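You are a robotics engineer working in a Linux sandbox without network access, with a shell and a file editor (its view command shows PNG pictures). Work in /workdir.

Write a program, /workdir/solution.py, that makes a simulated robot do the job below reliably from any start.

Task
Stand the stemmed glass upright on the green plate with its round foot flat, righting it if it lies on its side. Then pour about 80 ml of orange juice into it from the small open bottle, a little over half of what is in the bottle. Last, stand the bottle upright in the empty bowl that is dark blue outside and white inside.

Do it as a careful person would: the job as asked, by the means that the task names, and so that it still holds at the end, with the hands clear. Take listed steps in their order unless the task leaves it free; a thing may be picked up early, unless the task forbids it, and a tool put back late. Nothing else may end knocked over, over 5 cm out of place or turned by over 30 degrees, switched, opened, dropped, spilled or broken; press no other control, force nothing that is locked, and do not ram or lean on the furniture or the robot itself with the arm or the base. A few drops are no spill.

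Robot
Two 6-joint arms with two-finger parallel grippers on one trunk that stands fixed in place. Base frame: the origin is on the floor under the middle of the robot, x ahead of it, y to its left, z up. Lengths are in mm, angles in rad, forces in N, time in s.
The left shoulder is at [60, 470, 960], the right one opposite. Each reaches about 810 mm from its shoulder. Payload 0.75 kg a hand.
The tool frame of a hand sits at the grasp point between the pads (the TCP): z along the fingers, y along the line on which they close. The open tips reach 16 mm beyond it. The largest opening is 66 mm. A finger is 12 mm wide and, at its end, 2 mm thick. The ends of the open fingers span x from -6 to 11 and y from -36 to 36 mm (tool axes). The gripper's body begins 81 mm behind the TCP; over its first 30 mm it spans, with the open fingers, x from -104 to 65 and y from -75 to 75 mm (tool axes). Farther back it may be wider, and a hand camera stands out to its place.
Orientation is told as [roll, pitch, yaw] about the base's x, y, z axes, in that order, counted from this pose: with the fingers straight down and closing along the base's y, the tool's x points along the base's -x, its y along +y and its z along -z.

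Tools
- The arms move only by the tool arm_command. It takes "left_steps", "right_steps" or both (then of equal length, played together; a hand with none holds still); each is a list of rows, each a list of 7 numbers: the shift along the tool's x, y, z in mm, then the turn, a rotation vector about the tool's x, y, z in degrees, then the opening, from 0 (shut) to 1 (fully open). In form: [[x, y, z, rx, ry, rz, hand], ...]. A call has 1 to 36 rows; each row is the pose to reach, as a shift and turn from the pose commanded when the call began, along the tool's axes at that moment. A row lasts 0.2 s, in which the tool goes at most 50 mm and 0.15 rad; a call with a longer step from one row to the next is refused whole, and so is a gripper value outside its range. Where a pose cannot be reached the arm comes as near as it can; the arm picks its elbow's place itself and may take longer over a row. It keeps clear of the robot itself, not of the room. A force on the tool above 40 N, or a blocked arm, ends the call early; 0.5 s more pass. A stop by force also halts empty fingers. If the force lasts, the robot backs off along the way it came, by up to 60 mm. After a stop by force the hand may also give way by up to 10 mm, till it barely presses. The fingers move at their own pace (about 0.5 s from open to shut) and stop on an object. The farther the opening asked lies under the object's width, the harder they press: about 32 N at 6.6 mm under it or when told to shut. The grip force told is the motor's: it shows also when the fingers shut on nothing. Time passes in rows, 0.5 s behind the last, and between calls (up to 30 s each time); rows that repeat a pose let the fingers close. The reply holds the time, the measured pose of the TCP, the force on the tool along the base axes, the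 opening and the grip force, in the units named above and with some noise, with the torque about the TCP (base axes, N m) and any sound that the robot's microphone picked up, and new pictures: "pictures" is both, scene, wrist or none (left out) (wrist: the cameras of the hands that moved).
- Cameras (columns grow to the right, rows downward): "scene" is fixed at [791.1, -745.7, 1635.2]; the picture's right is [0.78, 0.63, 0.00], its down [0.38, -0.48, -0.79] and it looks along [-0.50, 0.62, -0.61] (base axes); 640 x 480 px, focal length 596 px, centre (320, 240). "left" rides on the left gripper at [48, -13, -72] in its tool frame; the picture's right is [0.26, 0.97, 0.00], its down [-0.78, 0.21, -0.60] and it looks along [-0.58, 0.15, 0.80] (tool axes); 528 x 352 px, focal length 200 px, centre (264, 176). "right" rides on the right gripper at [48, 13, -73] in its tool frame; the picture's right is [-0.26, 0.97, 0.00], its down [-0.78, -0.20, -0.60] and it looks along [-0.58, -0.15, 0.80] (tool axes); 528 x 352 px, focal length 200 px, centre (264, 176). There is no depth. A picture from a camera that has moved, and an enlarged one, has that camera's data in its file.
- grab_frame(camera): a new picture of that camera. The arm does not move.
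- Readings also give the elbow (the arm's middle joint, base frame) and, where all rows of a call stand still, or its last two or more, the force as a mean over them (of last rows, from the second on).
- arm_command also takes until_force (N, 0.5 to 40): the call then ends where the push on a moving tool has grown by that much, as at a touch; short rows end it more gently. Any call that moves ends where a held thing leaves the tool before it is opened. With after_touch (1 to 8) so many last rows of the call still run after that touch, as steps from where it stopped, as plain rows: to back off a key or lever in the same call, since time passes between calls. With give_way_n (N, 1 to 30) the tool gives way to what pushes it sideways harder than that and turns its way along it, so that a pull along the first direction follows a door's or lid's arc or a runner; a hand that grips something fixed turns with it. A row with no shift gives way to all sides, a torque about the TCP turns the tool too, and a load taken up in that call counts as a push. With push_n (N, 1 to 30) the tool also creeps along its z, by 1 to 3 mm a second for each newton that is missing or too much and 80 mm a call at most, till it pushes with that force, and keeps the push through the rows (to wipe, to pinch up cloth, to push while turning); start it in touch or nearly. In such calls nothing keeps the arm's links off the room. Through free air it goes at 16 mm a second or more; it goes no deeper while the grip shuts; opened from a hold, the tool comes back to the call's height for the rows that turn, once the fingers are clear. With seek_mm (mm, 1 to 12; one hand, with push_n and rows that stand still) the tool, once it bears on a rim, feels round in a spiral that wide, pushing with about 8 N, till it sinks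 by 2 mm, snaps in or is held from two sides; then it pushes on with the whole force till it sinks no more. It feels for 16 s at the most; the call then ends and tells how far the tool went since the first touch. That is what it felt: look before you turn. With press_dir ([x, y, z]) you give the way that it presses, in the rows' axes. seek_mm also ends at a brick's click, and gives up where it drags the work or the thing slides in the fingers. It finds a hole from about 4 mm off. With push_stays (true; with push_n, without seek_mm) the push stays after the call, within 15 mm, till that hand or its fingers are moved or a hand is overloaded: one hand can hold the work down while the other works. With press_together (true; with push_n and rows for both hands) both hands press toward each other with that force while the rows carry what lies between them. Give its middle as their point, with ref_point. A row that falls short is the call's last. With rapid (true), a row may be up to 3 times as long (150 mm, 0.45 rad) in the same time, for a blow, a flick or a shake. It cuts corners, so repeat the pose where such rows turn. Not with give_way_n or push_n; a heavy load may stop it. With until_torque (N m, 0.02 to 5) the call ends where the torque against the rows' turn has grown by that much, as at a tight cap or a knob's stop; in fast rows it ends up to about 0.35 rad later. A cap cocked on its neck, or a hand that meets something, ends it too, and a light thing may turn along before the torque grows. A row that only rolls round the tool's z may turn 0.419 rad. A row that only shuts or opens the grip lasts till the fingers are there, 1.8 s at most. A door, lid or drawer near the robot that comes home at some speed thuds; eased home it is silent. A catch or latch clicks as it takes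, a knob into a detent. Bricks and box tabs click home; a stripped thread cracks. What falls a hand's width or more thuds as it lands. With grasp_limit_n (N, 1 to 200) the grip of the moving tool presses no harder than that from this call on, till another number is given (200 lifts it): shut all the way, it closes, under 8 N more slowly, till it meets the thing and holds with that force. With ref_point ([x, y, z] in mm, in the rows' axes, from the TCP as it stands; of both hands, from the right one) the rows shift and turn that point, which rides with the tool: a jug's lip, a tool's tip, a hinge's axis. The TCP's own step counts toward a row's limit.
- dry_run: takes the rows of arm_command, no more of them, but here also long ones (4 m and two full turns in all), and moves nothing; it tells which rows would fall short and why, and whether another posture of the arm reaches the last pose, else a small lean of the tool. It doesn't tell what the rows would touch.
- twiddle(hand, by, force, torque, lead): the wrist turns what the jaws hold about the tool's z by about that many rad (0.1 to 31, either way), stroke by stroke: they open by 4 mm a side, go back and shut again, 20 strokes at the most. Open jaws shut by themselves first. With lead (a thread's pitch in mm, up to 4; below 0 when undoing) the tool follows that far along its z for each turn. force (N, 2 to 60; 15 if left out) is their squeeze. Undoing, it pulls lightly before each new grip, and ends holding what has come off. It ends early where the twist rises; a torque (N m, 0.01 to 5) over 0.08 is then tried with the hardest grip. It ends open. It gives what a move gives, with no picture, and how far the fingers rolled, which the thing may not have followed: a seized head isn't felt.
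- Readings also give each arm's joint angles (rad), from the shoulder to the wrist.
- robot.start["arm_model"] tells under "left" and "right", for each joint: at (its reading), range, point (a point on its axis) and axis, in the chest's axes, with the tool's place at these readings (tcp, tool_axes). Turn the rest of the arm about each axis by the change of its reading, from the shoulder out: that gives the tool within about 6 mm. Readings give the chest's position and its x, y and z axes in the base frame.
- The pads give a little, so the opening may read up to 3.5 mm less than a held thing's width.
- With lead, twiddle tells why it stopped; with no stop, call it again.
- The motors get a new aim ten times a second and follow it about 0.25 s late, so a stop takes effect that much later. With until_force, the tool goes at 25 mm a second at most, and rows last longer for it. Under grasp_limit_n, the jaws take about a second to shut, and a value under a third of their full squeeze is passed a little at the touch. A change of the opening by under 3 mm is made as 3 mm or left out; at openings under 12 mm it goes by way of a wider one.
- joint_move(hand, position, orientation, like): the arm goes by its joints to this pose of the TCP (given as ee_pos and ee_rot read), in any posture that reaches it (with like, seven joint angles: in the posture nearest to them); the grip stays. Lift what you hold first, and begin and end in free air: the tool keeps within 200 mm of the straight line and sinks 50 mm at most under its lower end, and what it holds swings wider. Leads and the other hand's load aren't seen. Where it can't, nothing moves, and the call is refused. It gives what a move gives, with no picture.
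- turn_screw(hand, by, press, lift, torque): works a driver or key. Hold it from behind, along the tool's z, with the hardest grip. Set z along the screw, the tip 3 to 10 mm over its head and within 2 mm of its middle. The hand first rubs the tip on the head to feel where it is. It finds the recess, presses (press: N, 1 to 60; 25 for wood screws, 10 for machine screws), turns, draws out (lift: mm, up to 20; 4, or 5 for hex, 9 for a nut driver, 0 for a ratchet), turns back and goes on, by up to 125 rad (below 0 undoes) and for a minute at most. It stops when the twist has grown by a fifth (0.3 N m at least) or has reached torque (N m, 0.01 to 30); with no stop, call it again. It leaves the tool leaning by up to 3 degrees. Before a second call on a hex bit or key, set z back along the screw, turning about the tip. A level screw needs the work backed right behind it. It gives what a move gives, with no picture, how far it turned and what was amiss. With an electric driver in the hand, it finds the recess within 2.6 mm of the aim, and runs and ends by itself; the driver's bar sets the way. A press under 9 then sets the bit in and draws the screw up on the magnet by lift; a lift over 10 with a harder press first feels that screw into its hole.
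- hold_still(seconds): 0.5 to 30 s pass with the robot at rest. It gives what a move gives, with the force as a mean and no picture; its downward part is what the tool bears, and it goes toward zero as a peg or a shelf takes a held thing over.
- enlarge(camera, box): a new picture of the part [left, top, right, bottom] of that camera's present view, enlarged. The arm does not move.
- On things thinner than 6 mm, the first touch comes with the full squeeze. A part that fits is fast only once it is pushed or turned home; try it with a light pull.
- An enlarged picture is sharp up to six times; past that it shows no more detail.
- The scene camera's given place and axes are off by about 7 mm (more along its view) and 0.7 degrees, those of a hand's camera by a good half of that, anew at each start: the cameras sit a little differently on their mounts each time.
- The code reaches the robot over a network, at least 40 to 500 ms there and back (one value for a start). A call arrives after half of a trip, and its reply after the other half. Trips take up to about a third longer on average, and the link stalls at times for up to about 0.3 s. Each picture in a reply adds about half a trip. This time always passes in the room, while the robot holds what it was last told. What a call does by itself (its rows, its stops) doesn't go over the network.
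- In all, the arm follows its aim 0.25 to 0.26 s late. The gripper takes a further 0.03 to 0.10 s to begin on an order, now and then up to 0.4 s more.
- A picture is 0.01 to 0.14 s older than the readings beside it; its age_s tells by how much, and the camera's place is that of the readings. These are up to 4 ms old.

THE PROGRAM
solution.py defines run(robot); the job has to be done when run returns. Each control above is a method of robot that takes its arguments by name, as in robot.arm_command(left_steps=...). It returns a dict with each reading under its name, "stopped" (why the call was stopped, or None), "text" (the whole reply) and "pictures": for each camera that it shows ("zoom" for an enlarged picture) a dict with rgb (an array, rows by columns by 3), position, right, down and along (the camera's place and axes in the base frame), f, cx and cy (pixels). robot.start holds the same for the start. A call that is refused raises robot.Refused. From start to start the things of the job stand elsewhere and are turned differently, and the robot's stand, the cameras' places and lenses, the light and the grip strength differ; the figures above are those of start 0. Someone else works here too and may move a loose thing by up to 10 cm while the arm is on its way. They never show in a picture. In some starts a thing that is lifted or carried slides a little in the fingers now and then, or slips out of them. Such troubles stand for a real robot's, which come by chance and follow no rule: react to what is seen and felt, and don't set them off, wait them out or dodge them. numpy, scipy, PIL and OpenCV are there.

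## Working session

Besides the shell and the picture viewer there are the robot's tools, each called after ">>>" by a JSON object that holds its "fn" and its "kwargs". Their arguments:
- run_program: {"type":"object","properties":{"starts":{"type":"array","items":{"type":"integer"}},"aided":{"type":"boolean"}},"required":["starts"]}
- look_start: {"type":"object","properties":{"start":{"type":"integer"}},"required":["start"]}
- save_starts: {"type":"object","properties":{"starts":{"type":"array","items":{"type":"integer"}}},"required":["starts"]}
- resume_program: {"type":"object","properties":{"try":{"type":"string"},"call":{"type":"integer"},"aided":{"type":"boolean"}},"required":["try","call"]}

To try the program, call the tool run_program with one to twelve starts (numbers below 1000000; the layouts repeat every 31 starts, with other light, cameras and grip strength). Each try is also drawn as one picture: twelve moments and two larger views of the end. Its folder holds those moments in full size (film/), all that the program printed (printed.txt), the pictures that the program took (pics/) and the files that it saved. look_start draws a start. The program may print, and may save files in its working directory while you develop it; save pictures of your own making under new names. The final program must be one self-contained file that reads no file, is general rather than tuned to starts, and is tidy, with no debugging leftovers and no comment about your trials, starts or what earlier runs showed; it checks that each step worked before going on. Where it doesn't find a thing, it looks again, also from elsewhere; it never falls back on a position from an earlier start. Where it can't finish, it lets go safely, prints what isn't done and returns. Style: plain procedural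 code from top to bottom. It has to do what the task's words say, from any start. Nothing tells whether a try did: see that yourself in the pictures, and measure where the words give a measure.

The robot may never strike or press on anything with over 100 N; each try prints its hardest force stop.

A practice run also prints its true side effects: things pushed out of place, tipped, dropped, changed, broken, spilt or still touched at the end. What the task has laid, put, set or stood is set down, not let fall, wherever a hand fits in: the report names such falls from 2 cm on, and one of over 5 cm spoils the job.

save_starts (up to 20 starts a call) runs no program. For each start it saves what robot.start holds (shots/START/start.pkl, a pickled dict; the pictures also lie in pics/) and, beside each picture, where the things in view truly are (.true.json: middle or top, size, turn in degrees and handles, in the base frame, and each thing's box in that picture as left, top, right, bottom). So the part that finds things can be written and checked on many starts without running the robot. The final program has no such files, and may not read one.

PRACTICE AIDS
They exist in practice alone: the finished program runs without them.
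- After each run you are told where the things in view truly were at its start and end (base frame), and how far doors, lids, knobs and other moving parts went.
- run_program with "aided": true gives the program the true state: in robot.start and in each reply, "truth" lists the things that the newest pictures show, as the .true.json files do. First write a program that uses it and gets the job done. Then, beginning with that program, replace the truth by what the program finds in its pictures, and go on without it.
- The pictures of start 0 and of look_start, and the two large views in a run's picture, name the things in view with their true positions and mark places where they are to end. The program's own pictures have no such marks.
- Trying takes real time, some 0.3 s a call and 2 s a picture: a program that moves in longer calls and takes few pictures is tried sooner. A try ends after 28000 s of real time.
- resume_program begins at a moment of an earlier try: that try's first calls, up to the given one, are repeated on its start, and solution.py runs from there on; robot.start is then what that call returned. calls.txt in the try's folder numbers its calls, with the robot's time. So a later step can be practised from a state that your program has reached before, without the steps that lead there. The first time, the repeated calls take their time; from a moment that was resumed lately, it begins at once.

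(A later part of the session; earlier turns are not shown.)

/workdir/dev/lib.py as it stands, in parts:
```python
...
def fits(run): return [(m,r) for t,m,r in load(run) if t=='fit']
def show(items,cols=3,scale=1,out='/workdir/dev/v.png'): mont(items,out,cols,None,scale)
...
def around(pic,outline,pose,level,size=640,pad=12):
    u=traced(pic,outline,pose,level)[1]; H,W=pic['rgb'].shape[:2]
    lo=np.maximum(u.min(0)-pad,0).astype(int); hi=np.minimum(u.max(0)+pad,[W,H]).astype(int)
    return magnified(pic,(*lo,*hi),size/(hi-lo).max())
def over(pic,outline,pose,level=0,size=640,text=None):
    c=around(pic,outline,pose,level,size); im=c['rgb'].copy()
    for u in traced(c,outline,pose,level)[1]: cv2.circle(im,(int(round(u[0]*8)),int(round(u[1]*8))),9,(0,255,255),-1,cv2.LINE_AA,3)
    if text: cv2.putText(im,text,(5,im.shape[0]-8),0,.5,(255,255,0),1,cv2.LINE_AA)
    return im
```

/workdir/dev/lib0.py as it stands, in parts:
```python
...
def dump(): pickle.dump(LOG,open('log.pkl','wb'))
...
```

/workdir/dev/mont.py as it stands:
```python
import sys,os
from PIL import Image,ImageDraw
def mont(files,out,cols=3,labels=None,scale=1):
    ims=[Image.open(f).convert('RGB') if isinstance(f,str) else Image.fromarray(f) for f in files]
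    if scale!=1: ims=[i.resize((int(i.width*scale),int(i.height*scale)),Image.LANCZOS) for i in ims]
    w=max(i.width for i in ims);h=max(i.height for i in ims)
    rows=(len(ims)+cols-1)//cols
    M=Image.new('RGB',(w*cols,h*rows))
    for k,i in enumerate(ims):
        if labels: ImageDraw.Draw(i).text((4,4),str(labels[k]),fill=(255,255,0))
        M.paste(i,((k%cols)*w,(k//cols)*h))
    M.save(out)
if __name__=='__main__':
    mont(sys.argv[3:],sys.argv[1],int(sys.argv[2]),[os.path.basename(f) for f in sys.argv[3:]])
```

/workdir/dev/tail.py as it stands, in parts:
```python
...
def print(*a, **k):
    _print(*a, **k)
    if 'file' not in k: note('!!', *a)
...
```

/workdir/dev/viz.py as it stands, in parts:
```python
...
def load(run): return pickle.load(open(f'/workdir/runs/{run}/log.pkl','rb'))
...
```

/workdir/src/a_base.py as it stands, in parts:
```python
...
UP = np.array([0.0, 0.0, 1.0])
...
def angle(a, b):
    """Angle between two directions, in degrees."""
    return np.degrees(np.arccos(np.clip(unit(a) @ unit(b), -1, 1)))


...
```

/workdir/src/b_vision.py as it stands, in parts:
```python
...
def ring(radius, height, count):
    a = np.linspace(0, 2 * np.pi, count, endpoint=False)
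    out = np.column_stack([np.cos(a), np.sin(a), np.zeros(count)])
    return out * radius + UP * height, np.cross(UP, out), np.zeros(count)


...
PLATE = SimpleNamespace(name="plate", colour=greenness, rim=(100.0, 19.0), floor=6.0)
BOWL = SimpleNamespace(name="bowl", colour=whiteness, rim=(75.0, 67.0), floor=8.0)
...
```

```bash
cd /workdir && cat src/c_motion.py
```

```text
# ---------------------------------------------------------------- the arms

class Trouble(Exception):
    """A step did not work."""


def hand_axes(azimuth, dip):
    """Axes of a hand whose fingers point to an azimuth and dip below the level."""
    return Rotation.from_euler("ZY", [azimuth, dip - 90], degrees=True).as_matrix() @ FINGERS_DOWN


def bearing(hand, position):
    return azimuth_of(position - SHOULDERS[hand])


def facing(hand, position, dip):
    """The pose at a position in which the fingers point away from the shoulder."""
    return np.array(position, float), hand_axes(bearing(hand, position), dip)


def in_arm_plane(hand, pose):
    """The pose turned so that the fingers point away from the shoulder; the wrist can't lock there."""
    return pose[0], yawed(bearing(hand, pose[0]) - azimuth_of(pose[1][:, 2])) @ pose[1]


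def drawn_back(pose, distance):
    return pose[0] - pose[1][:, 2] * distance, pose[1]


def raised(pose, height):
    return pose[0] + UP * height, pose[1]


def posture(hand, pose):
    """The seven joint angles for a pose, with the forearm rolled least, or None if out of reach."""
    wrist = drawn_back(pose, HAND_LENGTH)[0] - SHOULDERS[hand]
    span, upper, crook = np.linalg.norm(wrist), np.hypot(*UPPER_ARM), np.arctan2(*UPPER_ARM)
    if not 110 < span < LONGEST_SPAN:
        return None
    waist = np.arctan2(wrist[1], wrist[0])
    shoulder = np.arccos(wrist[2] / span) - np.arccos((upper ** 2 + span ** 2 - FOREARM ** 2) / (2 * upper * span)) - crook
    elbow = np.pi - np.arccos((upper ** 2 + FOREARM ** 2 - span ** 2) / (2 * upper * FOREARM)) + crook
    forearm = turn(UP * waist) @ turn([0, shoulder + elbow - np.pi / 2, 0])
    rest = forearm.T @ pose[1] @ FINGERS_DOWN @ turn([0, np.pi / 2, 0])
    side = -1.0 if rest[2, 0] > 0 else 1.0
    roll, bend = np.arctan2(side * rest[1, 0], -side * rest[2, 0]), side * np.arccos(np.clip(rest[0, 0], -1, 1))
    rest = (turn([roll, 0, 0]) @ turn([0, bend, 0])).T @ rest
    if not (-1.75 < shoulder < 1.17 and elbow < 3.0 and -1.75 < bend < 2.12):
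        return None
    mirror = -1.0 if hand == "left" else 1.0
    return np.array([mirror * waist, shoulder, 0, elbow, mirror * roll, bend, mirror * np.arctan2(rest[2, 1], rest[1, 1])])


def first_in_reach(hand, ways):
    """The first of several ways, each a list of poses, that the arm can take whole."""
    for way in ways:
        if all(posture(hand, pose) is not None for pose in way):
            return way
    raise Trouble(f"a place lies beyond the {hand} arm's reach")


def hand_pose(reading, hand):
    axes = Rotation.from_euler("xyz", reading[hand + "_ee_rot"]).as_matrix() @ FINGERS_DOWN
    return np.array(reading[hand + "_ee_pos"], float), axes


def grip_width(rig, hand):
    return rig.reading[hand + "_grip_width"]


def take_reply(rig, hand, reply, aim):
    """Notes a move's readings and the pose that the arm now aims at."""
    rig.reading, rig.trim[hand], rig.unrest = reply, UNMOVED, max(rig.unrest, 0.7)
    failure = reply["stopped"] or ("out of reach" in reply["text"] and "out of reach")
    rig.aim[hand] = hand_pose(reply, hand) if failure else aim
    if failure:
        raise Trouble(f"the {hand} arm did not get through: {failure}")
    if hand == rig.holder and grip_width(rig, hand) < 2.5:
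        raise Trouble(f"the {rig.thing.name} has slipped out")


def follow(rig, hand, poses):
    """Moves a hand through poses, one every 0.2 s."""
    for first in range(0, len(poses), 36):
        part = poses[first:first + 36]
        steps = [compose(inverse(rig.aim[hand]), pose) for pose in part]
        rows = [[*map(float, shift), *map(float, np.degrees(turn_of(axes))), rig.opening[hand]] for shift, axes in steps]
        take_reply(rig, hand, rig.robot.arm_command(**{hand + "_steps": rows}), part[-1])


def eased(rows):
    """Shares of a way that starts and ends gently and is nowhere faster than that many even rows."""
    count = max(int(np.ceil(rows * np.pi / 2)), 1)
    return [*(0.5 - 0.5 * np.cos(np.pi * np.arange(1, count + 1) / count)), 1.0]


def glide(rig, hand, pose, speed=160.0):
    """Moves the hand's aim along a straight line to a pose."""
    position, axes = rig.aim[hand]
    shift, twist = pose[0] - position, turn_of(pose[1] @ axes.T)
    shares = eased(5 * max(np.linalg.norm(shift), 300 * np.linalg.norm(twist)) / speed)
    follow(rig, hand, [(position + shift * share, turn(twist * share) @ axes) for share in shares])


def glide_in_reach(rig, hand, poses, speed):
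    """Glides to the first of some poses that is in reach, if there is one."""
    for pose in poses:
        if posture(hand, pose) is not None:
            return glide(rig, hand, pose, speed)


def aim_for(rig, hand, pose):
    """The aim that brings the hand's reading to a pose, if it goes on trailing its aim as now.

    It leads by no more than sag and friction explain, so that the hand can't press hard on what it meets.
    """
    position, axes = hand_pose(rig.reading, hand)
    lead = np.clip(rig.aim[hand][0] - position, [-8, -8, 0], [8, 8, 36])
    twist = turn_of(axes.T @ rig.aim[hand][1])
    return pose[0] + lead, pose[1] @ turn(twist * min(1, 0.07 / (np.linalg.norm(twist) + 1e-9)))


def settle(rig, hand, pose, speed=80.0, plane=False, rounds=5):
    """Brings the hand's reading to a pose against the joints' friction, most exactly sideways."""
    for _ in range(rounds):
        shift, axes = compose(inverse(hand_pose(rig.reading, hand)), pose)
        if abs(shift[1]) < 1.5 and np.linalg.norm(shift) < 3.5 and np.linalg.norm(turn_of(axes)) < 0.025:
            return
        aim = aim_for(rig, hand, pose)
        glide(rig, hand, in_arm_plane(hand, aim) if plane else aim, speed)


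def move_joints(rig, hand, pose):
    """Takes a hand to a pose by its joints. Gives whether the robot found a way."""
    joints = posture(hand, first_in_reach(hand, [[pose]])[0])
    angles = Rotation.from_matrix(pose[1] @ FINGERS_DOWN).as_euler("xyz")
    try:
        reply = rig.robot.joint_move(hand=hand, position=pose[0].tolist(), orientation=angles.tolist(), like=joints.tolist())
    except rig.robot.Refused:
        return False
    rig.unrest = 2.5
    take_reply(rig, hand, reply, pose)
    return True


def travel(rig, hand, pose):
    """Takes a hand through free air to a pose: at once or else by way of poses in the arm's plane."""
    if not move_joints(rig, hand, pose):
        for stop in [facing(hand, position, min(dip_of(axes[:, 2]), 75)) for position, axes in (rig.aim[hand], pose)] + [pose]:
            if not move_joints(rig, hand, stop):
                glide(rig, hand, stop)


def touch_down(rig, hand, height):
    """Lowers a hand in small steps till what it holds bears on something, at about a height of the hand.

    The touch shows in that the hand stays behind its aim. Friction does the same until it has begun to sink.
    """
    stalled, sinking = 0.0, False
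    for _ in range(24):
        before = hand_pose(rig.reading, hand)[0][2]
        glide(rig, hand, raised(rig.aim[hand], -3))
        after = hand_pose(rig.reading, hand)[0][2]
        stalled, sinking = (0.0, True) if before - after > 2 else (stalled + 3 - (before - after), sinking)
        if after - rig.aim[hand][0][2] > 9 or sinking and stalled >= (4.5 if before < height + 6 else 11):
            return
    raise Trouble("nothing was felt under the thing in the hand")


def rest(rig, hand):
    travel(rig, hand, facing(hand, *RESTING[hand]))


def set_grip(rig, hand, opening):
    rig.opening[hand] = opening
    follow(rig, hand, [rig.aim[hand]] * 4)


def come_to_rest(rig):
    """Waits while the soft arms creep after a move, which their readings don't show."""
    if rig.unrest:
        rig.reading, rig.unrest = rig.robot.hold_still(seconds=rig.unrest), 0.0


def look(rig, camera, middle, radius):
    """A new picture, enlarged to what lies within a radius of a point. The arms first come to rest."""
    view = rig.robot.start["pictures"][camera]
    if camera != "scene":
        come_to_rest(rig)
        view = seen_from(view, compose(rig.trim[camera], compose(hand_pose(rig.reading, camera), rig.mount[camera])))
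    circle = ring(radius, 0, 16)[0]
    corners = project(view, middle + np.vstack([np.roll(circle, k, axis=1) for k in range(3)]))
    size = np.array(view["rgb"].shape[1::-1])
    low = np.clip(corners.min(0), 0, size - 60)
    high = np.clip(corners.max(0), low + 60, size)
    picture = rig.robot.enlarge(camera=camera, box=[*map(int, low), *map(int, high)])["pictures"]["zoom"]
    return seen_from(picture, camera_of(view))
```

```bash
cd /workdir && sed -n 1,300p src/d_task.py
```

```text
# ---------------------------------------------------------------- looking

def look_at(rig, camera, thing, pose, margin):
    return look(rig, camera, pose[0] + pose[1][:, 2] * thing.height / 2, 0.58 * thing.height + margin)


def likely_levels(rig, spread):
    """The juice levels that a search begins with."""
    if spread[6] < 6:
        return [rig.level]
    levels = (rig.level if rig.full else USUAL_LEVEL) + np.arange(-spread[6], spread[6] + 1, 6)
    return levels[(levels > 10) & (levels < BOTTLE_SHOULDER)]


def see_thing(rig, camera, thing, poses, within, slack=0, spread=None):
    """The pose of the glass or the bottle, which is within some mm of one of some poses and some degrees of its lean.

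    Where the spread leaves the juice's level free, that is noted too.
    """
    picture, spread = look_at(rig, camera, thing, poses[0], within), spread or thing.spread
    grain = max(within / 12, 2.0)
    offsets = offsets_within(within, grain, np.arange(-within, within + 1, grain))
    middle, sight = UP * thing.height / 2, sight_axes(picture, poses[0][0])
    leans = np.radians(np.unique(offsets_within(slack, 6) * (np.array(spread[3:6]) > FIXED), axis=0)) @ sight.T
    guesses = [(compose(pose, (middle - axes @ middle, axes)), level) for pose in poses
               for axes in turn(leans @ pose[1]) for level in likely_levels(rig, spread)]
    pose, level, match = thing.search(picture, guesses, offsets, grain, spread)
    if match < thing.match:
        raise Trouble(f"the {thing.name} is not where it was")
    rig.level = level
    return pose


def on_counter(position):
    return np.array([position[0], position[1], COUNTER])


def see_dish(rig, hand, dish):
    """Notes and gives the place of the plate or the bowl. As it stands level, it puts the hand's camera right."""
    place = rig.place[dish.name]
    for within in (50, 170):
        pose = find_dish(look(rig, hand, place + UP * dish.rim[1], dish.rim[0] + within), dish, place, within, 5)
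        if pose is not None:
            level = (on_counter(pose[0]), swing(pose[1][:, 2], UP) @ pose[1])
            rig.trim[hand] = compose(compose(level, inverse(pose)), rig.trim[hand])
            rig.place[dish.name] = level[0]
            return level[0]
    raise Trouble(f"the {dish.name} is not where it was")


def watch(rig, hand, place, height=245, azimuth=None):
    """Puts a hand where its camera has a clear view of a place on the counter and of what is over it.

    It looks the way that the arm points or, as nearly as it reaches, toward a given azimuth.
    After a trouble it looks from elsewhere: from higher up, or from farther round to its own side.
    """
    higher, farther_round = ((0, 0), (45, 0), (0, 20), (70, 12))[rig.troubles % 4]
    own = bearing(hand, place)
    wanted = own - farther_round * np.sign(SHOULDERS[hand][1]) if azimuth is None else azimuth
    views = [(a, distance) for a in np.linspace(wanted, own, 10) for distance in range(220, 560, 20)]
    views.sort(key=lambda view: abs(view[0] - wanted) + view[1] / 10)
    ways = ([(place - heading(a) * distance + UP * (height + higher), hand_axes(a, 30 + (5500 + 45 * higher) / distance))]
            for a, distance in views)
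    travel(rig, hand, first_in_reach(hand, ways)[0])


def survey(rig, find, name):
    """Seeks a thing all over the counter: by the scene camera, then by the hands' cameras."""
    found = find("scene", look(rig, "scene", *WORKSPACE))
    for hand, y in (("left", 100), ("right", -200), ("left", 350), ("right", -450)):
        if found is None and hand != rig.holder:
            watch(rig, hand, np.array([500, y, COUNTER]))
            found = find(hand, look(rig, hand, *WORKSPACE))
            rest(rig, hand)
    if found is None:
        raise Trouble(f"the {name} was not found")
    return found


def seek_dish(rig, dish):
    """Notes and gives the place of the plate or the bowl, roughly."""
    def find(camera, picture):
        return find_dish(picture, dish, *WORKSPACE, 2 if camera == "scene" else 5)
    rig.place[dish.name] = on_counter(survey(rig, find, dish.name)[0])
    return rig.place[dish.name]


def bottle_standing(rig, camera, place, within):
    """The pose of the bottle if it stands on the counter or in a dish within some mm of a place, else None.

    The scene camera also tells how full it is; a hand's camera looks down on it too steeply for that.
    """
    spread = (20, 20, 15, 3, FIXED, 8, FIXED if rig.full else 12) if camera == "scene" else (20, 20, 15, 3, 3, 8, FIXED)
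    guesses = [((on_counter(place), yawed(a)), level) for a in range(0, 90, 15) for level in likely_levels(rig, spread)]
    picture = look_at(rig, camera, BOTTLE, guesses[0][0], within)
    bottle, level, match = search_bottle(picture, guesses, offsets_within(within, 4, range(-24, 25, 8)), 4, spread)
    if match < BOTTLE.match + 0.05:
        return None
    rig.level = level
    return bottle


def seek_bottle(rig):
    """The pose of the standing bottle, roughly."""
    def find(camera, picture):
        colour, offsets = orangeness(picture), offsets_within(WORKSPACE[1], 6)
        guess = ((WORKSPACE[0], np.eye(3)), rig.level)
        for (place, _), _ in likeliest([guess], offsets, 15, lambda p, l: juice_contrast(picture, colour, p, l, offsets, 6), 4):
            bottle = bottle_standing(rig, camera, place, 30)
            if bottle is not None:
                return bottle
    return survey(rig, find, "bottle")


def seek_glass(rig):
    """The pose of the glass, roughly. It is faint, so it is sought patch by patch, beginning beside the plate."""
    turns = [np.eye(3)] + [yawed(a) @ turn([0, np.radians(81), 0]) for a in range(0, 360, 10)]
    offsets = offsets_within(130, 4, (-14, 0, 14))
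    for camera in ("scene", "right"):
        for patch in sorted(offsets_within(350, 170), key=np.linalg.norm):
            middle = rig.place["plate"] + patch + [0, -150, 52]
            if camera == "right":
                view = drawn_back((middle - [0, 60, 0], hand_axes(90, 92)), 190)
                if posture("right", view) is None:
                    continue
                travel(rig, "right", view)
            guesses = [((middle - axes[:, 2] * GLASS_HEIGHT / 2 + UP * 28 * axes[2, 2] ** 2, axes), 0) for axes in turns]
            glass, _, match = search_glass(look(rig, camera, middle, 190), guesses, offsets, 4, (20, 20, 20, 5, 5, 5, 1))
            if match > GLASS.match + 0.04 and level_distance(glass[0], WORKSPACE[0]) < WORKSPACE[1]:
                return glass
    raise Trouble("the glass was not found")


# ---------------------------------------------------------------- holding

def gripping(pose, height, dip):
    """The pose of a hand that grips a thing on its axis, with the fingers toward the thing's x axis."""
    return compose(pose, (UP * height, hand_axes(0, dip)))


def take(rig, hand, thing, pose, grasp_on, stops):
    """Leads the open fingers round a thing by sight, shuts them, and gives its pose in the hand.

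    grasp_on gives the grasp for a pose of the thing. The hand looks from two distances before the
    grasp, and goes on from the second only when it stands truly in line. Because of the joints' play
    it comes to each look from behind, as it does to the grasp.
    """
    grasp = grasp_on(pose)
    for looks, (distance, within) in enumerate([(stops[0], 36), (stops[1], 20)] + [(stops[1], 14)] * 3):
        stop = drawn_back(grasp, distance)
        if looks < 2:
            glide(rig, hand, stop, 130)
        else:
            aim = aim_for(rig, hand, stop)
            glide(rig, hand, drawn_back(aim, 25), 130)
            glide(rig, hand, aim, 130)
        settle(rig, hand, stop, rounds=3 if looks else 1)
        pose = see_thing(rig, hand, thing, [pose], within)
        position, axes = grasp_on(pose)
        grasp = position, (axes if looks == 0 or np.linalg.norm(turn_of(axes.T @ grasp[1])) > 0.1 else grasp[1])
        miss = compose(inverse(hand_pose(rig.reading, hand)), drawn_back(grasp, stops[1]))[0]
        if abs(miss[1]) < 4 and np.linalg.norm(miss) < 9:
            break
    else:
        raise Trouble(f"the fingers did not get in line with the {thing.name}")
    settle(rig, hand, grasp, 60)
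    held = compose(inverse(hand_pose(rig.reading, hand)), pose)
    set_grip(rig, hand, 0.0)
    if abs(grip_width(rig, hand) - thing.width) > 4.5:
        raise Trouble(f"the fingers did not close on the {thing.name} as they should")
    return between_pads(held)


def between_pads(held):
    """A thing's pose in the hand as the shut fingers leave it: in their middle and square to their pads."""
    dip, grip = dip_of(held[1][:, 2]), grip_height(held)
    axes = hand_axes(0, dip).T
    return (held[0] + held[1][:, 2] * grip) * [1, 0, 1] - axes[:, 2] * grip, axes


def held_pose(rig):
    return compose(hand_pose(rig.reading, rig.holder), rig.held)


def pivoted(rig, angles):
    """The poses that the held thing would have if it had pivoted between the pads by some degrees."""
    position, axes = hand_pose(rig.reading, rig.holder)
    return [compose((position, axes @ turn([0, np.radians(a), 0])), rig.held) for a in angles]


def grip_height(held):
    """How far up a thing the fingers hold it."""
    return -held[0] @ held[1][:, 2]


def lift(rig, hand, thing, held, height):
    """Lifts what has just been grasped, and notes where it was taken from."""
    rig.holder, rig.thing, rig.held = hand, thing, held
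    rig.taken_from = held_pose(rig)
    glide(rig, hand, raised(rig.aim[hand], height), 110)


def withdraw(rig, hand):
    """Opens a hand without letting it sink, draws it back along its fingers and takes it clear of the counter."""
    if hand == rig.holder:
        rig.holder = None
    rig.opening[hand] = 1.0
    pressing = hand_pose(rig.reading, hand)[0][2] - rig.aim[hand][0][2]
    follow(rig, hand, [raised(rig.aim[hand], max(pressing + 16, 8))] * 5)
    glide_in_reach(rig, hand, [raised(drawn_back(rig.aim[hand], distance), 0.15 * distance) for distance in (120, 90, 60)], 90)
    rest(rig, hand)


def steer(rig, dish, offset, axis, stages, spread=None):
    """Steers the held thing by the other hand's camera, which watches it and a dish.

    The thing's base is to come to an offset from the dish's middle and its axis along the given
    one. The stages are heights over that goal, each with the error that may be left there. Gives
    the hand's pose at the goal, and the thing's pose from the hand as that camera tells it.
    """
    hand, watcher = rig.holder, OTHER[rig.holder]
    held, stage = rig.held, 0
    for attempt in range(10):
        expected = rig.place[dish.name]
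        place = see_dish(rig, watcher, dish)
        if level_distance(place, expected) > (60 if attempt == 0 else 12):
            raise Trouble(f"the {dish.name} has been moved")
        now = hand_pose(rig.reading, hand)
        thing = see_thing(rig, watcher, rig.thing, [compose(now, (held[0], rig.held[1]))], 24 if attempt else 60, 9, spread)
        held = compose(inverse(now), thing)
        righting = swing(thing[1][:, 2], axis)
        goal = in_arm_plane(hand, (place + offset + righting @ (now[0] - thing[0]), righting @ now[1]))
        height, error = stages[stage]
        miss = thing[0] - place - offset - UP * height
        if np.hypot(*miss[:2]) < error and abs(miss[2]) < error + 3 and angle(thing[1][:, 2], axis) < 4.5:
            stage += 1
        if stage == len(stages):
            return goal, held
        settle(rig, hand, raised(goal, stages[stage][0]), plane=True, rounds=4)
    raise Trouble(f"the {rig.thing.name} did not come to its place by the {dish.name}")


def stand_in(rig, dish, lean=0.0):
    """Stands the held thing in the middle of a dish.

    If it has to come down leaning away from the hand, by lean rad, it is then rocked back onto its foot.
    """
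    hand, ahead = rig.holder, heading(bearing(rig.holder, rig.place[dish.name]))
    edge = GLASS_RINGS[0][0] * np.sin(lean)
    stages = ((dish.rim[1] + 10, 9), (0.47 * dish.rim[1], 5))
    axis = UP * np.cos(lean) + ahead * np.sin(lean)
    goal, _ = steer(rig, dish, UP * (dish.floor + edge), axis, stages)
    settle(rig, hand, raised(goal, 9), 50, plane=True, rounds=2)
    touch_down(rig, hand, goal[0][2])
    if edge > 2:
        glide(rig, hand, (rig.aim[hand][0] - ahead * grip_height(rig.held) * np.sin(lean) - UP * edge, rig.aim[hand][1]), 20)
    withdraw(rig, hand)


# ---------------------------------------------------------------- the glass

def glass_approach(glass):
    """The grasp on the stem, and the pose from which the hand looks at it first."""
    axis = glass[1][:, 2]
    stem = glass[0] + axis * GLASS_GRIP
    if angle(axis, UP) < 30:
        grasps = [facing("right", stem, GLASS_DIP)]
    else:
        axes = hand_axes(azimuth_of(axis), angle(axis, UP) + GLASS_DIP)
        grasps = [(stem, turn(axis * np.radians(lean)) @ axes) for lean in (0, 12, -12, 24, -24, 36, -36)]
    ways = ([pose, drawn_back(pose, back), raised(pose, 150)] for back in (140, 100) for pose in grasps)
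    return first_in_reach("right", ways)[:2]


def pick_glass(rig):
    """Takes the glass by its stem with the right hand and lifts it. If it lies, no juice counts as poured."""
    glass = seek_glass(rig)
    travel(rig, "right", glass_approach(glass)[1])
    glass = see_thing(rig, "right", GLASS, [glass], 60, 9)
    if angle(glass[1][:, 2], UP) > 30:
        rig.full = min(rig.full, rig.level)
    lift(rig, "right", GLASS, take(rig, "right", GLASS, glass, lambda g: glass_approach(g)[0], (70, 25)), 140)


def glass_on_plate(rig):
    """Whether the left camera sees the glass standing flat on the plate's floor."""
    plate = see_dish(rig, "left", PLATE)
    try:
        glass = see_thing(rig, "left", GLASS, [(plate + UP * PLATE.floor, np.eye(3))], 16)
    except Trouble:
        return False
    return level_distance(glass[0], plate) < 14 and angle(glass[1][:, 2], UP) < 4


def stand_glass(rig):
    """Takes the glass by its stem, rights it and stands it in the middle of the plate.

    A glass that has pivoted far in the fingers is laid down again: the hand makes up for half of that, the counter for the rest.
    """
```

```bash
cd /workdir && sed -n 300,600p src/d_task.py
```

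```text
    """
    seek_dish(rig, PLATE)
    if rig.holder is None or rig.thing is BOTTLE:
        if rig.thing is not None:
            watch(rig, "left", rig.place["plate"])
            stands = glass_on_plate(rig)
            rest(rig, "left")
            if stands:
                return
        if rig.holder is not None:
            put_back(rig)
        pick_glass(rig)
    watch(rig, "left", rig.place["plate"])
    over = see_dish(rig, "left", PLATE) + UP * (PLATE.floor + GLASS_GRIP + 85)
    if dip_of(rig.aim["right"][1][:, 2]) > 60:
        glide(rig, "right", facing("right", over + UP * 30, 70))
    travel(rig, "right", facing("right", over, GLASS_DIP))
    glass = see_thing(rig, "left", GLASS, pivoted(rig, range(-24, 85, 12)), 60, 6)
    dip = dip_of(glass[1][:, 2] @ hand_pose(rig.reading, "right")[1])
    if LEAST_DIP - dip > MOST_LEAN:
        rig.held = inverse(gripping(UNMOVED, grip_height(rig.held), (dip + GLASS_DIP) / 2))
        put_back(rig)
        raise Trouble("the glass has pivoted too far in the fingers")
    rig.held = inverse(gripping(UNMOVED, grip_height(rig.held), dip))
    settle(rig, "right", facing("right", over - UP * 25, max(dip, LEAST_DIP)), plane=True, rounds=1)
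    stand_in(rig, PLATE, np.radians(max(LEAST_DIP - dip, 0)))
    if not glass_on_plate(rig):
        raise Trouble("the glass does not stand flat on the plate")
    rest(rig, "left")


# ---------------------------------------------------------------- the bottle

def squared(bottle, azimuth):
    """The same pose of the square bottle, with its x axis as near to an azimuth as can be."""
    return bottle[0], bottle[1] @ yawed(90 * round((azimuth - azimuth_of(bottle[1][:, 0])) / 90))


def carrying_dip(place):
    """The steepest dip with which the left hand can lift the bottle out of the bowl at a place."""
    over = on_counter(place) + UP * (BOWL.rim[1] + CARRY_GRIP + 60)
    dips = [dip for dip in np.arange(CARRY_DIP, 30, -3) if posture("left", facing("left", over, dip)) is not None]
    if not dips:
        raise Trouble("a place lies beyond the left arm's reach")
    return dips[0]


def take_bottle(rig, hand, bottle, height, dip):
    return take(rig, hand, BOTTLE, bottle, lambda pose: gripping(pose, height, dip), (85, 46))


def pick_bottle(rig):
    """Takes the standing bottle with the left hand, high up by two faces, and lifts it."""
    bottle = seek_bottle(rig)
    bottle, dip = squared(bottle, bearing("left", bottle[0])), carrying_dip(bottle[0])
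    travel(rig, "left", drawn_back(gripping((on_counter(bottle[0]), bottle[1]), CARRY_GRIP - 25, dip), 160))
    found = bottle_standing(rig, "left", bottle[0], 70)
    if found is None:
        raise Trouble("the bottle is not where it was")
    lift(rig, "left", BOTTLE, take_bottle(rig, "left", squared(found, azimuth_of(bottle[1][:, 0])), CARRY_GRIP, dip), 160)


def mouth_of(bottle):
    return bottle[0] + bottle[1][:, 2] * BOTTLE_HEIGHT


def note_slide(rig):
    """Notes, by the right hand's camera, how the bottle has slid or pivoted between its pads. Gives whether it has."""
    picture = look_at(rig, "right", BOTTLE, held_pose(rig), 20)
    hand = hand_pose(rig.reading, "right")
    guesses = [(pose, rig.level) for pose in pivoted(rig, range(-24, 25, 6))]
    bottle, _, match = search_bottle(picture, guesses, offsets_within(18, 2)[:, [0, 2, 1]] @ hand[1].T, 2, BETWEEN_PADS)
    held = between_pads(compose(inverse(hand), bottle))
    if match < 0.7 or np.linalg.norm(mouth_of(held) - mouth_of(rig.held)) < 8:
        return False
    rig.held = held
    return True


def pass_bottle(rig, dip):
    """Passes the bottle to the other hand. The hands face each other; the left takes it high and the right low."""
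    giver, taker = rig.holder, OTHER[rig.holder]
    bottle = HANDOVER, yawed(HANDOVER_AZIMUTHS[giver])
    travel(rig, giver, compose(bottle, inverse(rig.held)))
    if giver == "right" and note_slide(rig):
        glide(rig, giver, compose(bottle, inverse(rig.held)), 80)
    height = POUR_GRIP if taker == "right" else np.clip(grip_height(rig.held) + 42, CARRY_GRIP, BOTTLE_SHOULDER - 6)
    bottle = squared(held_pose(rig), HANDOVER_AZIMUTHS[taker])
    travel(rig, taker, drawn_back(gripping(bottle, height, dip), 130))
    bottle = see_thing(rig, taker, BOTTLE, [bottle], 72, 6)
    rig.holder, rig.held = taker, take_bottle(rig, taker, bottle, height, dip)
    withdraw(rig, giver)


def put_back(rig):
    """Sets down what a hand holds where it was taken from."""
    rest(rig, OTHER[rig.holder])
    if rig.holder == "right" and rig.thing is BOTTLE:
        pass_bottle(rig, carrying_dip(rig.taken_from[0]))
    down = compose(rig.taken_from, inverse(rig.held))
    travel(rig, rig.holder, raised(down, 150))
    settle(rig, rig.holder, raised(down, 36), rounds=1)
    touch_down(rig, rig.holder, down[0][2])
    withdraw(rig, rig.holder)


# ---------------------------------------------------------------- pouring

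def measure_juice(rig, held):
    """Notes the level in the bottle in the right hand, by the left camera. Takes and gives its pose from the hand."""
    now = hand_pose(rig.reading, "right")
    return compose(inverse(now), see_thing(rig, "left", JUICE, [compose(now, held)], 24))


def poured(rig):
    return max(rig.full - rig.level, 0) * ML_PER_MM


def pouring_pose(rig):
    """The bottle's pose, from the plate's middle, from which a roll of the level hand tips it over the glass."""
    plate, mouth = rig.place["plate"], mouth_of(rig.held)
    aside = POUR_SHORT - mouth[0]
    azimuth = bearing("right", plate) + np.degrees(np.arcsin(aside / level_distance(plate, SHOULDERS["right"])))
    position = yawed(azimuth) @ [min(-mouth[2], POUR_AHEAD), aside, PLATE.floor + GLASS_HEIGHT + POUR_ABOVE]
    return compose((position, hand_axes(azimuth, POUR_DIP)), rig.held)


def tilt_for(rig, millilitres):
    """The bottle's tilt at which some more of its juice runs out."""
    return np.interp(rig.level - millilitres / ML_PER_MM, *SPILLING)


def roll(rig):
    """How far the right hand is read to be rolled over, in degrees."""
    axes = hand_pose(rig.reading, "right")[1]
    return np.degrees(np.arctan2(axes[2, 1], -axes[2, 0]))


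def tip(rig, tilt):
    """Rolls the bottle over to a tilt, slowly at the last, lets it run out, and rights it again."""
    upright, height = rig.aim["right"], hand_pose(rig.reading, "right")[0][2]
    for goal, speed in ((min(tilt - 5, tilt_for(rig, 0) - 12), 160), (tilt, 18)):
        glide(rig, "right", (upright[0], rig.aim["right"][1] @ yawed(goal - roll(rig))), speed)
        if hand_pose(rig.reading, "right")[0][2] > height + 12:
            glide(rig, "right", upright)
            raise Trouble("the hand has met the glass")
    rig.robot.hold_still(seconds=3)
    glide(rig, "right", upright)


def askew(rig):
    """Whether the bottle has pivoted so far in the right hand that its mouth can't be brought over the glass."""
    return abs(mouth_of(rig.held)[2]) > POUR_AHEAD + 22


def check_glass(rig):
    """Makes sure by the left camera that the glass stands on the plate; if not, the job begins anew."""
    if not glass_on_plate(rig):
        rig.step = 0
        raise Trouble("the glass no longer stands on the plate")


def pour(rig):
    """Pours in small helpings. After each, the level tells how far the bottle truly leant.

    The left camera looks at it a little way back from the glass and from the front, where no finger hides the juice.
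    """
    note_slide(rig)
    offset, axes = pouring_pose(rig)
    azimuth = azimuth_of(axes[:, 0])
    back = -POUR_BACK * heading(azimuth)
    base = rig.place["plate"] + offset
    travel(rig, "right", compose((base + back + UP * 60, axes), inverse(rig.held)))
    watch(rig, "left", on_counter(base + back / 2), 285, azimuth - 140)
    check_glass(rig)
    goal, tilt = None, None
    for _ in range(18):
        if goal is None:
            offset, axes = pouring_pose(rig)
            goal, held = steer(rig, PLATE, offset + back, axes[:, 2], [(0, 7)], SIDE_ON_AND_LEVEL)
            waiting, plate = rig.aim["right"], rig.place["plate"]
        held = measure_juice(rig, held)
        if note_slide(rig):
            goal = None
            continue
        check_glass(rig)
        rig.full = rig.full or rig.level
        missing = WANTED_ML - poured(rig)
        if missing < 3:
            rest(rig, "left")
            return glide(rig, "right", raised(rig.aim["right"], 60), 80)
        if missing > rig.level * ML_PER_MM:
            raise Trouble("too little juice is left in the bottle")
        if askew(rig):
            raise Trouble("the bottle has pivoted too far in the fingers")
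        if level_distance(rig.place["plate"], plate) > 12:
            raise Trouble("the plate has been moved")
        helping = 0.0 if tilt is None else min(missing, 0.65 * missing + 5)
        tilt = tilt_for(rig, 0) if tilt is None else tilt + tilt_for(rig, helping) - tilt_for(rig, 0)
        settle(rig, "right", (goal[0] - back, goal[1]), plane=True, rounds=2)
        tip(rig, tilt)
        rig.level -= helping / ML_PER_MM
        glide(rig, "right", waiting, 80)
    raise Trouble("the juice does not run as it should")


def serve_juice(rig):
    """Brings the bottle into the right hand, anew if it sits askew there, and pours."""
    if rig.holder is None:
        pick_bottle(rig)
    if rig.holder == "right" and askew(rig):
        pass_bottle(rig, CARRY_DIP)
    if rig.holder == "left":
        pass_bottle(rig, POUR_DIP)
    pour(rig)


def bottle_in_bowl(rig):
    """Whether the right camera sees the bottle standing upright on the bowl's floor."""
    bowl = see_dish(rig, "right", BOWL)
    guesses = [((bowl + UP * BOWL.floor, yawed(a)), rig.level) for a in range(0, 90, 15)]
    picture = look_at(rig, "right", BOTTLE, guesses[0][0], 30)
    bottle, _, match = search_bottle(picture, guesses, offsets_within(30, 3), 3, (20, 20, FIXED, 4, FIXED, 8, 3))
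    return match > 0.7 * BOTTLE.match and level_distance(bottle[0], bowl) < 20 and angle(bottle[1][:, 2], UP) < 8


def stand_bottle(rig):
    """Stands the bottle in the middle of the bowl with the left hand. Once let go, it is only looked at."""
    bowl = seek_dish(rig, BOWL)
    if rig.holder is None:
        watch(rig, "right", bowl)
    else:
        dip = carrying_dip(bowl)
        if rig.holder == "left" and dip_of(rig.held[1][:, 2]) > dip + 8:
            pass_bottle(rig, POUR_DIP)
        if rig.holder == "right":
            pass_bottle(rig, dip)
        travel(rig, "left", facing("left", bowl + UP * (BOWL.rim[1] + 50 + CARRY_GRIP), dip))
        watch(rig, "right", bowl)
        stand_in(rig, BOWL)
    if not bottle_in_bowl(rig):
        raise Trouble("the bottle is not seen upright in the bowl")
    rest(rig, "right")


# ---------------------------------------------------------------- the job

def recover(rig):
    """After a trouble: notes a lost thing and takes the hands away, a held thing raised and the bottle upright."""
    rig.reading = rig.robot.hold_still(seconds=1)
    if rig.holder is not None and grip_width(rig, rig.holder) < 2.5:
        rig.holder = None
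    for hand in sorted(HANDS, key=lambda hand: hand == rig.holder):
        if np.allclose(rig.aim[hand][0], RESTING[hand][0]):
            continue
        try:
            if hand != rig.holder:
                withdraw(rig, hand)
            else:
                position, axes = rig.aim[hand]
                righting = swing(held_pose(rig)[1][:, 2], UP) if rig.thing is BOTTLE else np.eye(3)
                heights = np.linspace(np.clip(COUNTER + 250 - position[2], 0, 150), 0, 8)
                glide_in_reach(rig, hand, [raised((position, righting @ axes), height) for height in heights], 120)
                rest(rig, hand)
        except Trouble as trouble:
            print(f"While drawing back, {trouble}.")


def run(robot):
    rig = SimpleNamespace(robot=robot, reading=robot.start, aim={}, opening={}, mount={}, trim={},
                          unrest=0.0, holder=None, thing=None, held=None, taken_from=None,
                          step=0, troubles=0, place={}, level=USUAL_LEVEL, full=0.0)
    for hand in HANDS:
        rig.aim[hand], rig.opening[hand], rig.trim[hand] = hand_pose(robot.start, hand), 1.0, UNMOVED
        rig.mount[hand] = true_mount(robot.start["pictures"][hand], rig.aim[hand])
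    steps = ((stand_glass, "standing the glass on the plate"), (serve_juice, "pouring the juice"),
             (stand_bottle, "standing the bottle in the bowl"))
    for _ in range(TRIES):
        try:
            while rig.step < len(steps):
                steps[rig.step][0](rig)
                rig.step, rig.troubles = rig.step + 1, 0
            print(f"Done: the glass stands on the plate with about {poured(rig):.0f} ml in it, the bottle in the bowl.")
            return
        except Trouble as trouble:
            print(f"While {steps[rig.step][1]}: {trouble}.")
            rig.troubles += 1
            recover(rig)
    try:
        if rig.holder is not None:
            put_back(rig)
    except Trouble as trouble:
        print(f"The {rig.thing.name} could not be put back: {trouble}.")
    print(f"Not done: {', '.join(name for _, name in steps[rig.step:])}. About {poured(rig):.0f} ml are poured.")
```

```bash
cd /workdir && cat dev/lib.py dev/tail.py dev/ed.py; ls runs | tail -70 | tr '\n' ' '; du -sh runs; df -h /workdir | tail -1
```

```text
import sys,glob,pickle,time
sys.path.insert(0,'/workdir/dev')
exec(''.join(open(f).read() for f in sorted(glob.glob('/workdir/src/*.py'))))
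exec(open('/workdir/dev/viz.py').read())
def fits(run): return [(m,r) for t,m,r in load(run) if t=='fit']
def show(items,cols=3,scale=1,out='/workdir/dev/v.png'): mont(items,out,cols,None,scale)
def desc(f): 
    p,l,m=f; z=p[1][:,2]
    return '%s tilt %.1f az %.0f yaw %.1f lev %.1f m %.2f'%(p[0].round(1),angle(z,UP),azimuth_of(z),azimuth_of(p[1][:,0])%90,l,m)
def magnified(pic,box,k,gamma=.7):
    x0,y0,x1,y1=box
    rgb=cv2.resize((255*(pic['rgb'][y0:y1,x0:x1]/255)**gamma).astype(np.uint8),None,fx=k,fy=k,interpolation=cv2.INTER_CUBIC)
    return dict(pic,rgb=rgb,f=pic['f']*k,cx=(pic['cx']-x0)*k,cy=(pic['cy']-y0)*k)
def around(pic,outline,pose,level,size=640,pad=12):
    u=traced(pic,outline,pose,level)[1]; H,W=pic['rgb'].shape[:2]
    lo=np.maximum(u.min(0)-pad,0).astype(int); hi=np.minimum(u.max(0)+pad,[W,H]).astype(int)
    return magnified(pic,(*lo,*hi),size/(hi-lo).max())
def over(pic,outline,pose,level=0,size=640,text=None):
    c=around(pic,outline,pose,level,size); im=c['rgb'].copy()
    for u in traced(c,outline,pose,level)[1]: cv2.circle(im,(int(round(u[0]*8)),int(round(u[1]*8))),9,(0,255,255),-1,cv2.LINE_AA,3)
    if text: cv2.putText(im,text,(5,im.shape[0]-8),0,.5,(255,255,0),1,cv2.LINE_AA)
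    return im

# ======================================================= DEV TAIL
import pickle, time, traceback, sys
np.set_printoptions(precision=1, suppress=True, linewidth=220)
_D = SimpleNamespace(log=[], out=None, n=0, truth={}, depth=0, t=0.0, rig=None, calls=0)
def note(*a):
    _print(*a, file=_D.out); _D.out.flush()
def _caller(skip=('follow','take_reply','look','call','wrapped','glide','travel','<lambda>','<listcomp>','search_glass','search_bottle','search_juice','see_thing','look_at','find_dish','find','survey','see_dish','bottle_standing')):
    f = sys._getframe(1); names=[]
    while f and f.f_code.co_name != 'run':
        if f.f_code.co_name not in skip and not f.f_code.co_name.startswith('_'): names.append(f.f_code.co_name)
        f = f.f_back
    return '<'.join(names[:2])
_REPLAY, _FROM = {}, None
class _Proxy:
    def __init__(s, robot):
        s._r = robot; s.start = robot.start; s.Refused = robot.Refused; s.calls=0
        if _FROM:
            old = [e for e in pickle.load(open('/workdir/runs/%s/log.pkl' % _FROM[0], 'rb')) if e[0] != 'fit'][:_FROM[1] + 1]
            s.start = old[0][2]
            for _, kw, r in [e for i, e in enumerate(old) if i and i not in _FROM[2:]]:
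                _REPLAY.setdefault((kw['_name'], kw.get('camera') or kw.get('hand') or ([k for k in kw if k.endswith('steps')] or [''])[0]), []).append(r)
        _D.log.append(('start', {}, s.start)); s._truth(s.start)
    def _truth(s, r):
        for t in r.get('truth') or []: _D.truth[t['name']] = t
    def __getattr__(s, name):
        def call(**kw):
            key = (name, kw.get('camera') or kw.get('hand') or ([k for k in kw if k.endswith('steps')] or [''])[0])
            q = _REPLAY.get(key)
            try: r = q.pop(0) if q else getattr(s._r, name)(**kw)
            except s._r.Refused as e:
                note('REFUSED', name, e); raise
            s.calls += 1; _D.calls = s.calls
            _D.log.append((_caller(), dict(kw, _name=name), r)); s._truth(r)
            _D.t = r.get('time', _D.t)
            if name == 'hold_still' and kw['seconds'] == 3 and _D.truth: _tipped()
            return r
        return call
_take_reply = take_reply
def take_reply(rig, hand, reply, aim):
    _D.rig = rig
    p, R = hand_pose(reply, hand)
    note('#%d %.1f %s %s at' % (rig.robot.calls, reply['time'], _caller(), hand[0]), p, 'err', p - aim[0], np.degrees(turn_of(R @ aim[1].T)), 'F', np.array(reply[hand + '_contact_force']).round(),
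         'w', reply[hand + '_grip_width'], reply[hand + '_gripper_force'], 'q4,5 %.2f %.2f' % tuple(reply[hand + '_joint angles'][4:6]), reply['stopped'] or '',
         ' | '.join(l for l in reply['text'].split('\n') if not l.startswith(('left_', 'right_', 'time', 'chest')) and 'joints allow' not in l))
    _take_reply(rig, hand, reply, aim)
def _draw(c, items, text):
    im = c['rgb'].copy()
    for (o, pose, lev), col in zip(items, [(0, 255, 255), (255, 0, 255)]):
        for u in traced(c, o, pose, lev)[1]: cv2.circle(im, (int(round(u[0] * 8)), int(round(u[1] * 8))), 7, col, -1, cv2.LINE_AA, 3)
    _D.n += 1
    cv2.putText(im, '%d %s' % (_D.n, text), (5, im.shape[0] - 8), 0, .5, (255, 255, 0), 1, cv2.LINE_AA)
    cv2.imwrite('v%03d.jpg' % _D.n, im[..., ::-1], [1, 88])
def _off(outline, pose):
    name, h = {'gl': ('coupe glass', 77), 'bo': ('juice bottle', 64), 'pl': ('side plate', 10)}[outline.__name__[:2]]
    if outline.__name__.startswith('bowl'): name, h = 'cereal bowl', 34
    t = _D.truth.get(name)
    return '' if t is None else 'off %s' % (pose[0] + pose[1][:, 2] * h - t['centre']).round()
def _say(tag, picture, outline, pose, level, match, t0, args):
    z = pose[1][:, 2]
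    _draw(picture, [(outline, pose, level)], '%s %s %.2f' % (_caller(), outline.__name__[:-8], match))
    note('   v%d %s %s %s' % (_D.n, _caller(), tag, outline.__name__[:-8]), pose[0], 'tilt %.1f az %.0f yaw %.1f level %.1f m %.2f (%.1fs)' % (angle(z, UP), azimuth_of(z), azimuth_of(pose[1][:, 0]) % 90, level, match, time.process_time() - t0), _off(outline, pose))
    _D.log.append(('fit', dict(truth=dict(_D.truth), call=_D.calls, v=_D.n, tag=tag, who=_caller(), outline=outline.__name__, picture=picture, args=args), dict(pose=pose, level=level, match=match)))
def _wrap(fn, outline):
    def wrapped(picture, *a, **k):
        t0 = time.process_time(); r = fn(picture, *a, **k)
        _say('search', picture, outline, *r, t0, a)
        return r
    return wrapped
search_glass, search_bottle = _wrap(search_glass, glass_outline), _wrap(search_bottle, bottle_outline)
GLASS.search, BOTTLE.search = search_glass, search_bottle
JUICE.search = _wrap(search_juice, bottle_outline)
_find_dish = find_dish
def find_dish(picture, dish, *a, **k):
    t0 = time.process_time(); r = _find_dish(picture, dish, *a, **k)
    def outline(*_): return ring(*dish.rim, 120)
    outline.__name__ = dish.name + '_outline'
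    if r is None:
        _draw(picture, [], 'no dish'); note('   v%d %s no %s' % (_D.n, _caller(), dish.name))
        _D.log.append(('fit', dict(v=_D.n, tag='dish', who=_caller(), outline=outline.__name__, picture=picture, args=a), None))
    else: _say('dish', picture, outline, r, 0, 0, t0, a)
    return r
def _tipped():
    rig = _D.rig
    _draw(look(rig, 'scene', rig.place['plate'] + UP * 150, 130), [], 'tipped')
    b, g = _D.truth.get('juice bottle'), _D.truth.get('coupe glass')
    note('   TIPPED v%d read %.1f true %s' % (_D.n, roll(rig), b.get('tilt')), 'mouth-glass', (np.array(b['centre']) + 64 * held_pose(rig)[1][:, 2] - g['centre'] - UP * 77) @ yawed(azimuth_of(rig.aim['right'][1][:, 2])))
_measure_juice = measure_juice
def _held(rig):
    return 'tcp in thing %s dip %.1f' % (-rig.held[0] @ rig.held[1], angle(rig.held[1][:, 2], UP) - 90)
def measure_juice(rig, *a):
    r = _measure_juice(rig, *a)
    note('   POURED %.1f level %.1f full %.1f' % (poured(rig), rig.level, rig.full), _held(rig))
    return r
_note_slide = note_slide
def note_slide(rig):
    b = _held(rig); r = _note_slide(rig); p = compose(inverse(hand_pose(rig.reading, 'right')), _D.log[-1][2]['pose'])
    note('   SLIDE', r, b, '-> seen', -p[0] @ p[1], 'dip %.1f' % (angle(p[1][:, 2], UP) - 90))
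    return r
def _t(name):
    t = _D.truth.get(name) or {}
    return '%s tilt %s' % (t.get('centre'), t.get('tilt'))
def _peek(rig, tag, name):
    _draw(look(rig, 'scene', np.array(_D.truth[name]['centre']), 130), [], tag)
    note('   %s v%d' % (tag, _D.n), name, _t(name), 'plate', _t('side plate'), 'bowl', _t('cereal bowl'))
_set_grip = set_grip
def set_grip(rig, hand, opening):
    name = 'coupe glass' if rig.step == 0 else 'juice bottle'
    if _D.truth: _peek(rig, 'OPEN', name)
    _set_grip(rig, hand, opening)
    if _D.truth: _peek(rig, 'SHUT', name)
_touch_down = touch_down
def touch_down(rig, hand, height):
    name = 'coupe glass' if rig.thing is GLASS else 'juice bottle'
    if _D.truth: _peek(rig, 'ABOVE', name)
    _touch_down(rig, hand, height)
    if _D.truth: _peek(rig, 'DOWN', name)
    note('   touch %.1f' % (hand_pose(rig.reading, hand)[0][2] - height), 'aim', rig.aim[hand][0] - hand_pose(rig.reading, hand)[0])
def _final_level(rig):
    t = _D.truth['juice bottle']; c = np.array(t['centre']); pic = look(rig, 'scene', c, 80); c = np.array(_D.truth['juice bottle']['centre'])
    g = [((c - UP * 64, yawed(t['yaw'])), l) for l in (22, 28, 34, 40)]
    p, l, m = search_bottle(pic, g, offsets_within(40, 3, range(-30, 31, 6)), 3, (20, 20, 20, 3, FIXED if t.get('tilt', 0) < 2 else 3, 3, 5))
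    note('   FINAL level %.1f -> %.1f ml (own %.1f) m %.2f' % (l, (rig.full - l) * ML_PER_MM, poured(rig), m), _t('juice bottle'), _t('cereal bowl'))
_stand_in = stand_in
def stand_in(rig, dish, lean=0.0):
    note('   HELD', rig.thing.name, _held(rig), 'lean %.1f' % np.degrees(lean))
    _stand_in(rig, dish, lean)
TRIES = 4
_print = print
def print(*a, **k):
    _print(*a, **k)
    if 'file' not in k: note('!!', *a)
_run = run
def run(robot):
    _D.out = open('dbg.txt', 'w')
    try:
        _run(_Proxy(robot))
        if _D.truth and _D.rig.level < _D.rig.full - 9: _final_level(_D.rig)
    except Exception:
        note(traceback.format_exc()); print(traceback.format_exc().strip().split('\n')[-1])
    pickle.dump(_D.log, open('log.pkl', 'wb'))
    _D.out.close()
def sub(f,a,b):
    f={'a':'src/a_base.py','b':'src/b_vision.py','c':'src/c_motion.py','d':'src/d_task.py','t':'dev/tail.py'}[f]
    s=open('/workdir/'+f).read(); assert s.count(a)==1,(f,a,s.count(a)); open('/workdir/'+f,'w').write(s.replace(a,b))
def between(f,a,b,new):
    f={'a':'src/a_base.py','b':'src/b_vision.py','c':'src/c_motion.py','d':'src/d_task.py','t':'dev/tail.py'}[f]
    s=open('/workdir/'+f).read(); assert s.count(a)==1,(f,a,s.count(a)); i=s.index(a); j=s.index(b,i+1) if b else len(s); open('/workdir/'+f,'w').write(s[:i]+new+s[j:])
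014_start4 014_start5 014_start6 014_start7 014_start8 014_start9 015_start1 015_start2 015_start4 016_start1 016_start2 016_start4 017_start2 018_start2 019_start1 020_start1 021_start1 021_start2 021_start4 022_start11 022_start2 022_start25 022_start4 023_start13 023_start2 023_start25 023_start3 024_start13 025_start13 026_start0 026_start10 026_start12 026_start14 026_start16 026_start17 026_start18 026_start5 026_start6 026_start7 026_start8 026_start9 027_start0 028_start0 030_start0 031_start0 032_start5 033_start10 033_start16 033_start19 033_start7 034_start19 034_start20 035_start19 036_start19 037_start21 037_start22 037_start23 037_start24 037_start26 037_start27 037_start28 037_start29 037_start30 038_start23 038_start24 038_start28 039_start23 039_start5 040_start3 040_start9 5.5G	runs
/dev/vda        252G  7.8G   74G  10% /
```

```bash
cd /workdir && cat dev/viz.py && cat > dev/t60.py <<'E'
exec(open('/workdir/dev/lib.py').read())
import os
out=[]
for run in sorted(os.listdir('runs')):
    if int(run[:3])<26 or not os.path.exists('runs/%s/log.pkl'%run): continue
    try: F=fits(run)
    except Exception as e: print(run,e); continue
    D=[(m,r) for m,r in F if m['tag']=='dish']
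    seen=0
    for m,r in D:
        out.append(dict(run=run,v=m['v'],who=m['who'],dish=m['outline'][:-8],picture=m['picture'],args=m['args'],pose=None if r is None else r['pose']))
    print(run,len(D))
pickle.dump(out,open('dev/dishes.pkl','wb'))
print(len(out))
E
python dev/t60.py | tail -50 | tr '\n' ';'; ls -la dev/dishes.pkl
```

```text
import sys; sys.path.insert(0,'/workdir/dev')
from mont import mont
import pickle,time
def overlay(c,items,gamma=1,text=None):
    im=(255*(c['rgb']/255.)**gamma).astype(np.uint8).copy()
    for it,col in zip(items,[(0,255,255),(255,0,255),(0,255,0),(255,0,0)]):
        o,pose=it[:2]; lev=it[2] if len(it)>2 else 0
        for u in traced(c,o,pose,lev)[1]: cv2.circle(im,(int(round(u[0]*8)),int(round(u[1]*8))),5,col,-1,cv2.LINE_AA,3)
    if text: cv2.putText(im,text,(5,im.shape[0]-8),0,.5,(255,255,0),1,cv2.LINE_AA)
    return im
def truth(r,name):
    for t in r.get('truth',[]):
        if t['name']==name: return t
def load(run): return pickle.load(open(f'/workdir/runs/{run}/log.pkl','rb'))
np.set_printoptions(precision=2,suppress=True,linewidth=200)
026_start0 19;026_start10 16;026_start12 19;026_start14 21;026_start16 17;026_start17 19;026_start18 18;026_start5 6;026_start6 20;026_start7 21;026_start8 19;026_start9 18;033_start10 8;033_start16 19;033_start19 22;033_start7 21;034_start19 8;034_start20 22;036_start19 9;037_start21 20;037_start22 18;037_start23 20;037_start24 7;037_start26 21;037_start27 20;037_start28 26;037_start29 22;037_start30 19;038_start23 21;038_start24 22;038_start28 22;039_start23 25;039_start5 37;040_start3 44;040_start9 33;699;-rw-r--r-- 1 agent agent 430243134 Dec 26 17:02 dev/dishes.pkl
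```

```bash
cd /workdir && cat > dev/t61.py <<'E'
exec(open('/workdir/dev/lib.py').read())
D=pickle.load(open('dev/dishes.pkl','rb'))
for i,d in enumerate(D):
    p=d['pose']
    if p is None: print(i,d['run'],d['v'],d['who'],d['dish'],'NONE',d['args'][1:]); continue
    t=angle(p[1][:,2],UP); z=p[0][2]-900
    slack=d['args'][-1]
    first=slack==5
    d['t'],d['z']=t,z
    if slack==5 and (t>5 or abs(z)>25): print(i,d['run'],d['v'],d['who'],d['dish'],'tilt %.1f z %.0f'%(t,z))
print(np.percentile([d['t'] for d in D if 't' in d],[10,50,75,90,99]))
E
python dev/t61.py
```

```text
25 026_start10 32 glass_on_plate<pour plate tilt 3.6 z 26
55 026_start14 2 stand_glass plate tilt 6.8 z 4
61 026_start14 38 glass_on_plate<pour plate tilt 6.3 z -35
624 040_start3 12 stand_glass plate tilt 6.7 z 22
690 040_start9 124 steer<stand_in bowl NONE (50, 5)
[0.03 0.18 0.96 1.94 4.  ]
```

```bash
cd /workdir && cat > dev/t62.py <<'E'
exec(open('/workdir/dev/lib.py').read())
D=pickle.load(open('dev/dishes.pkl','rb'))
ims=[]
for i in (25,55,61,624):
    d=D[i]; dish={'plate':PLATE,'bowl':BOWL}[d['dish']]
    o=lambda *_: ring(*dish.rim,120)
    ims.append(over(d['picture'],o,d['pose'],text=str(i)))
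    c=around(d['picture'],o,d['pose'],0); g=dish.colour(d['picture'])
    ims.append(around(dict(d['picture'],rgb=np.dstack([g*255]*3).astype(np.uint8)),o,d['pose'],0)['rgb'])
show(ims,2,0.8)
E
python dev/t62.py
```

```text
(no output)
```

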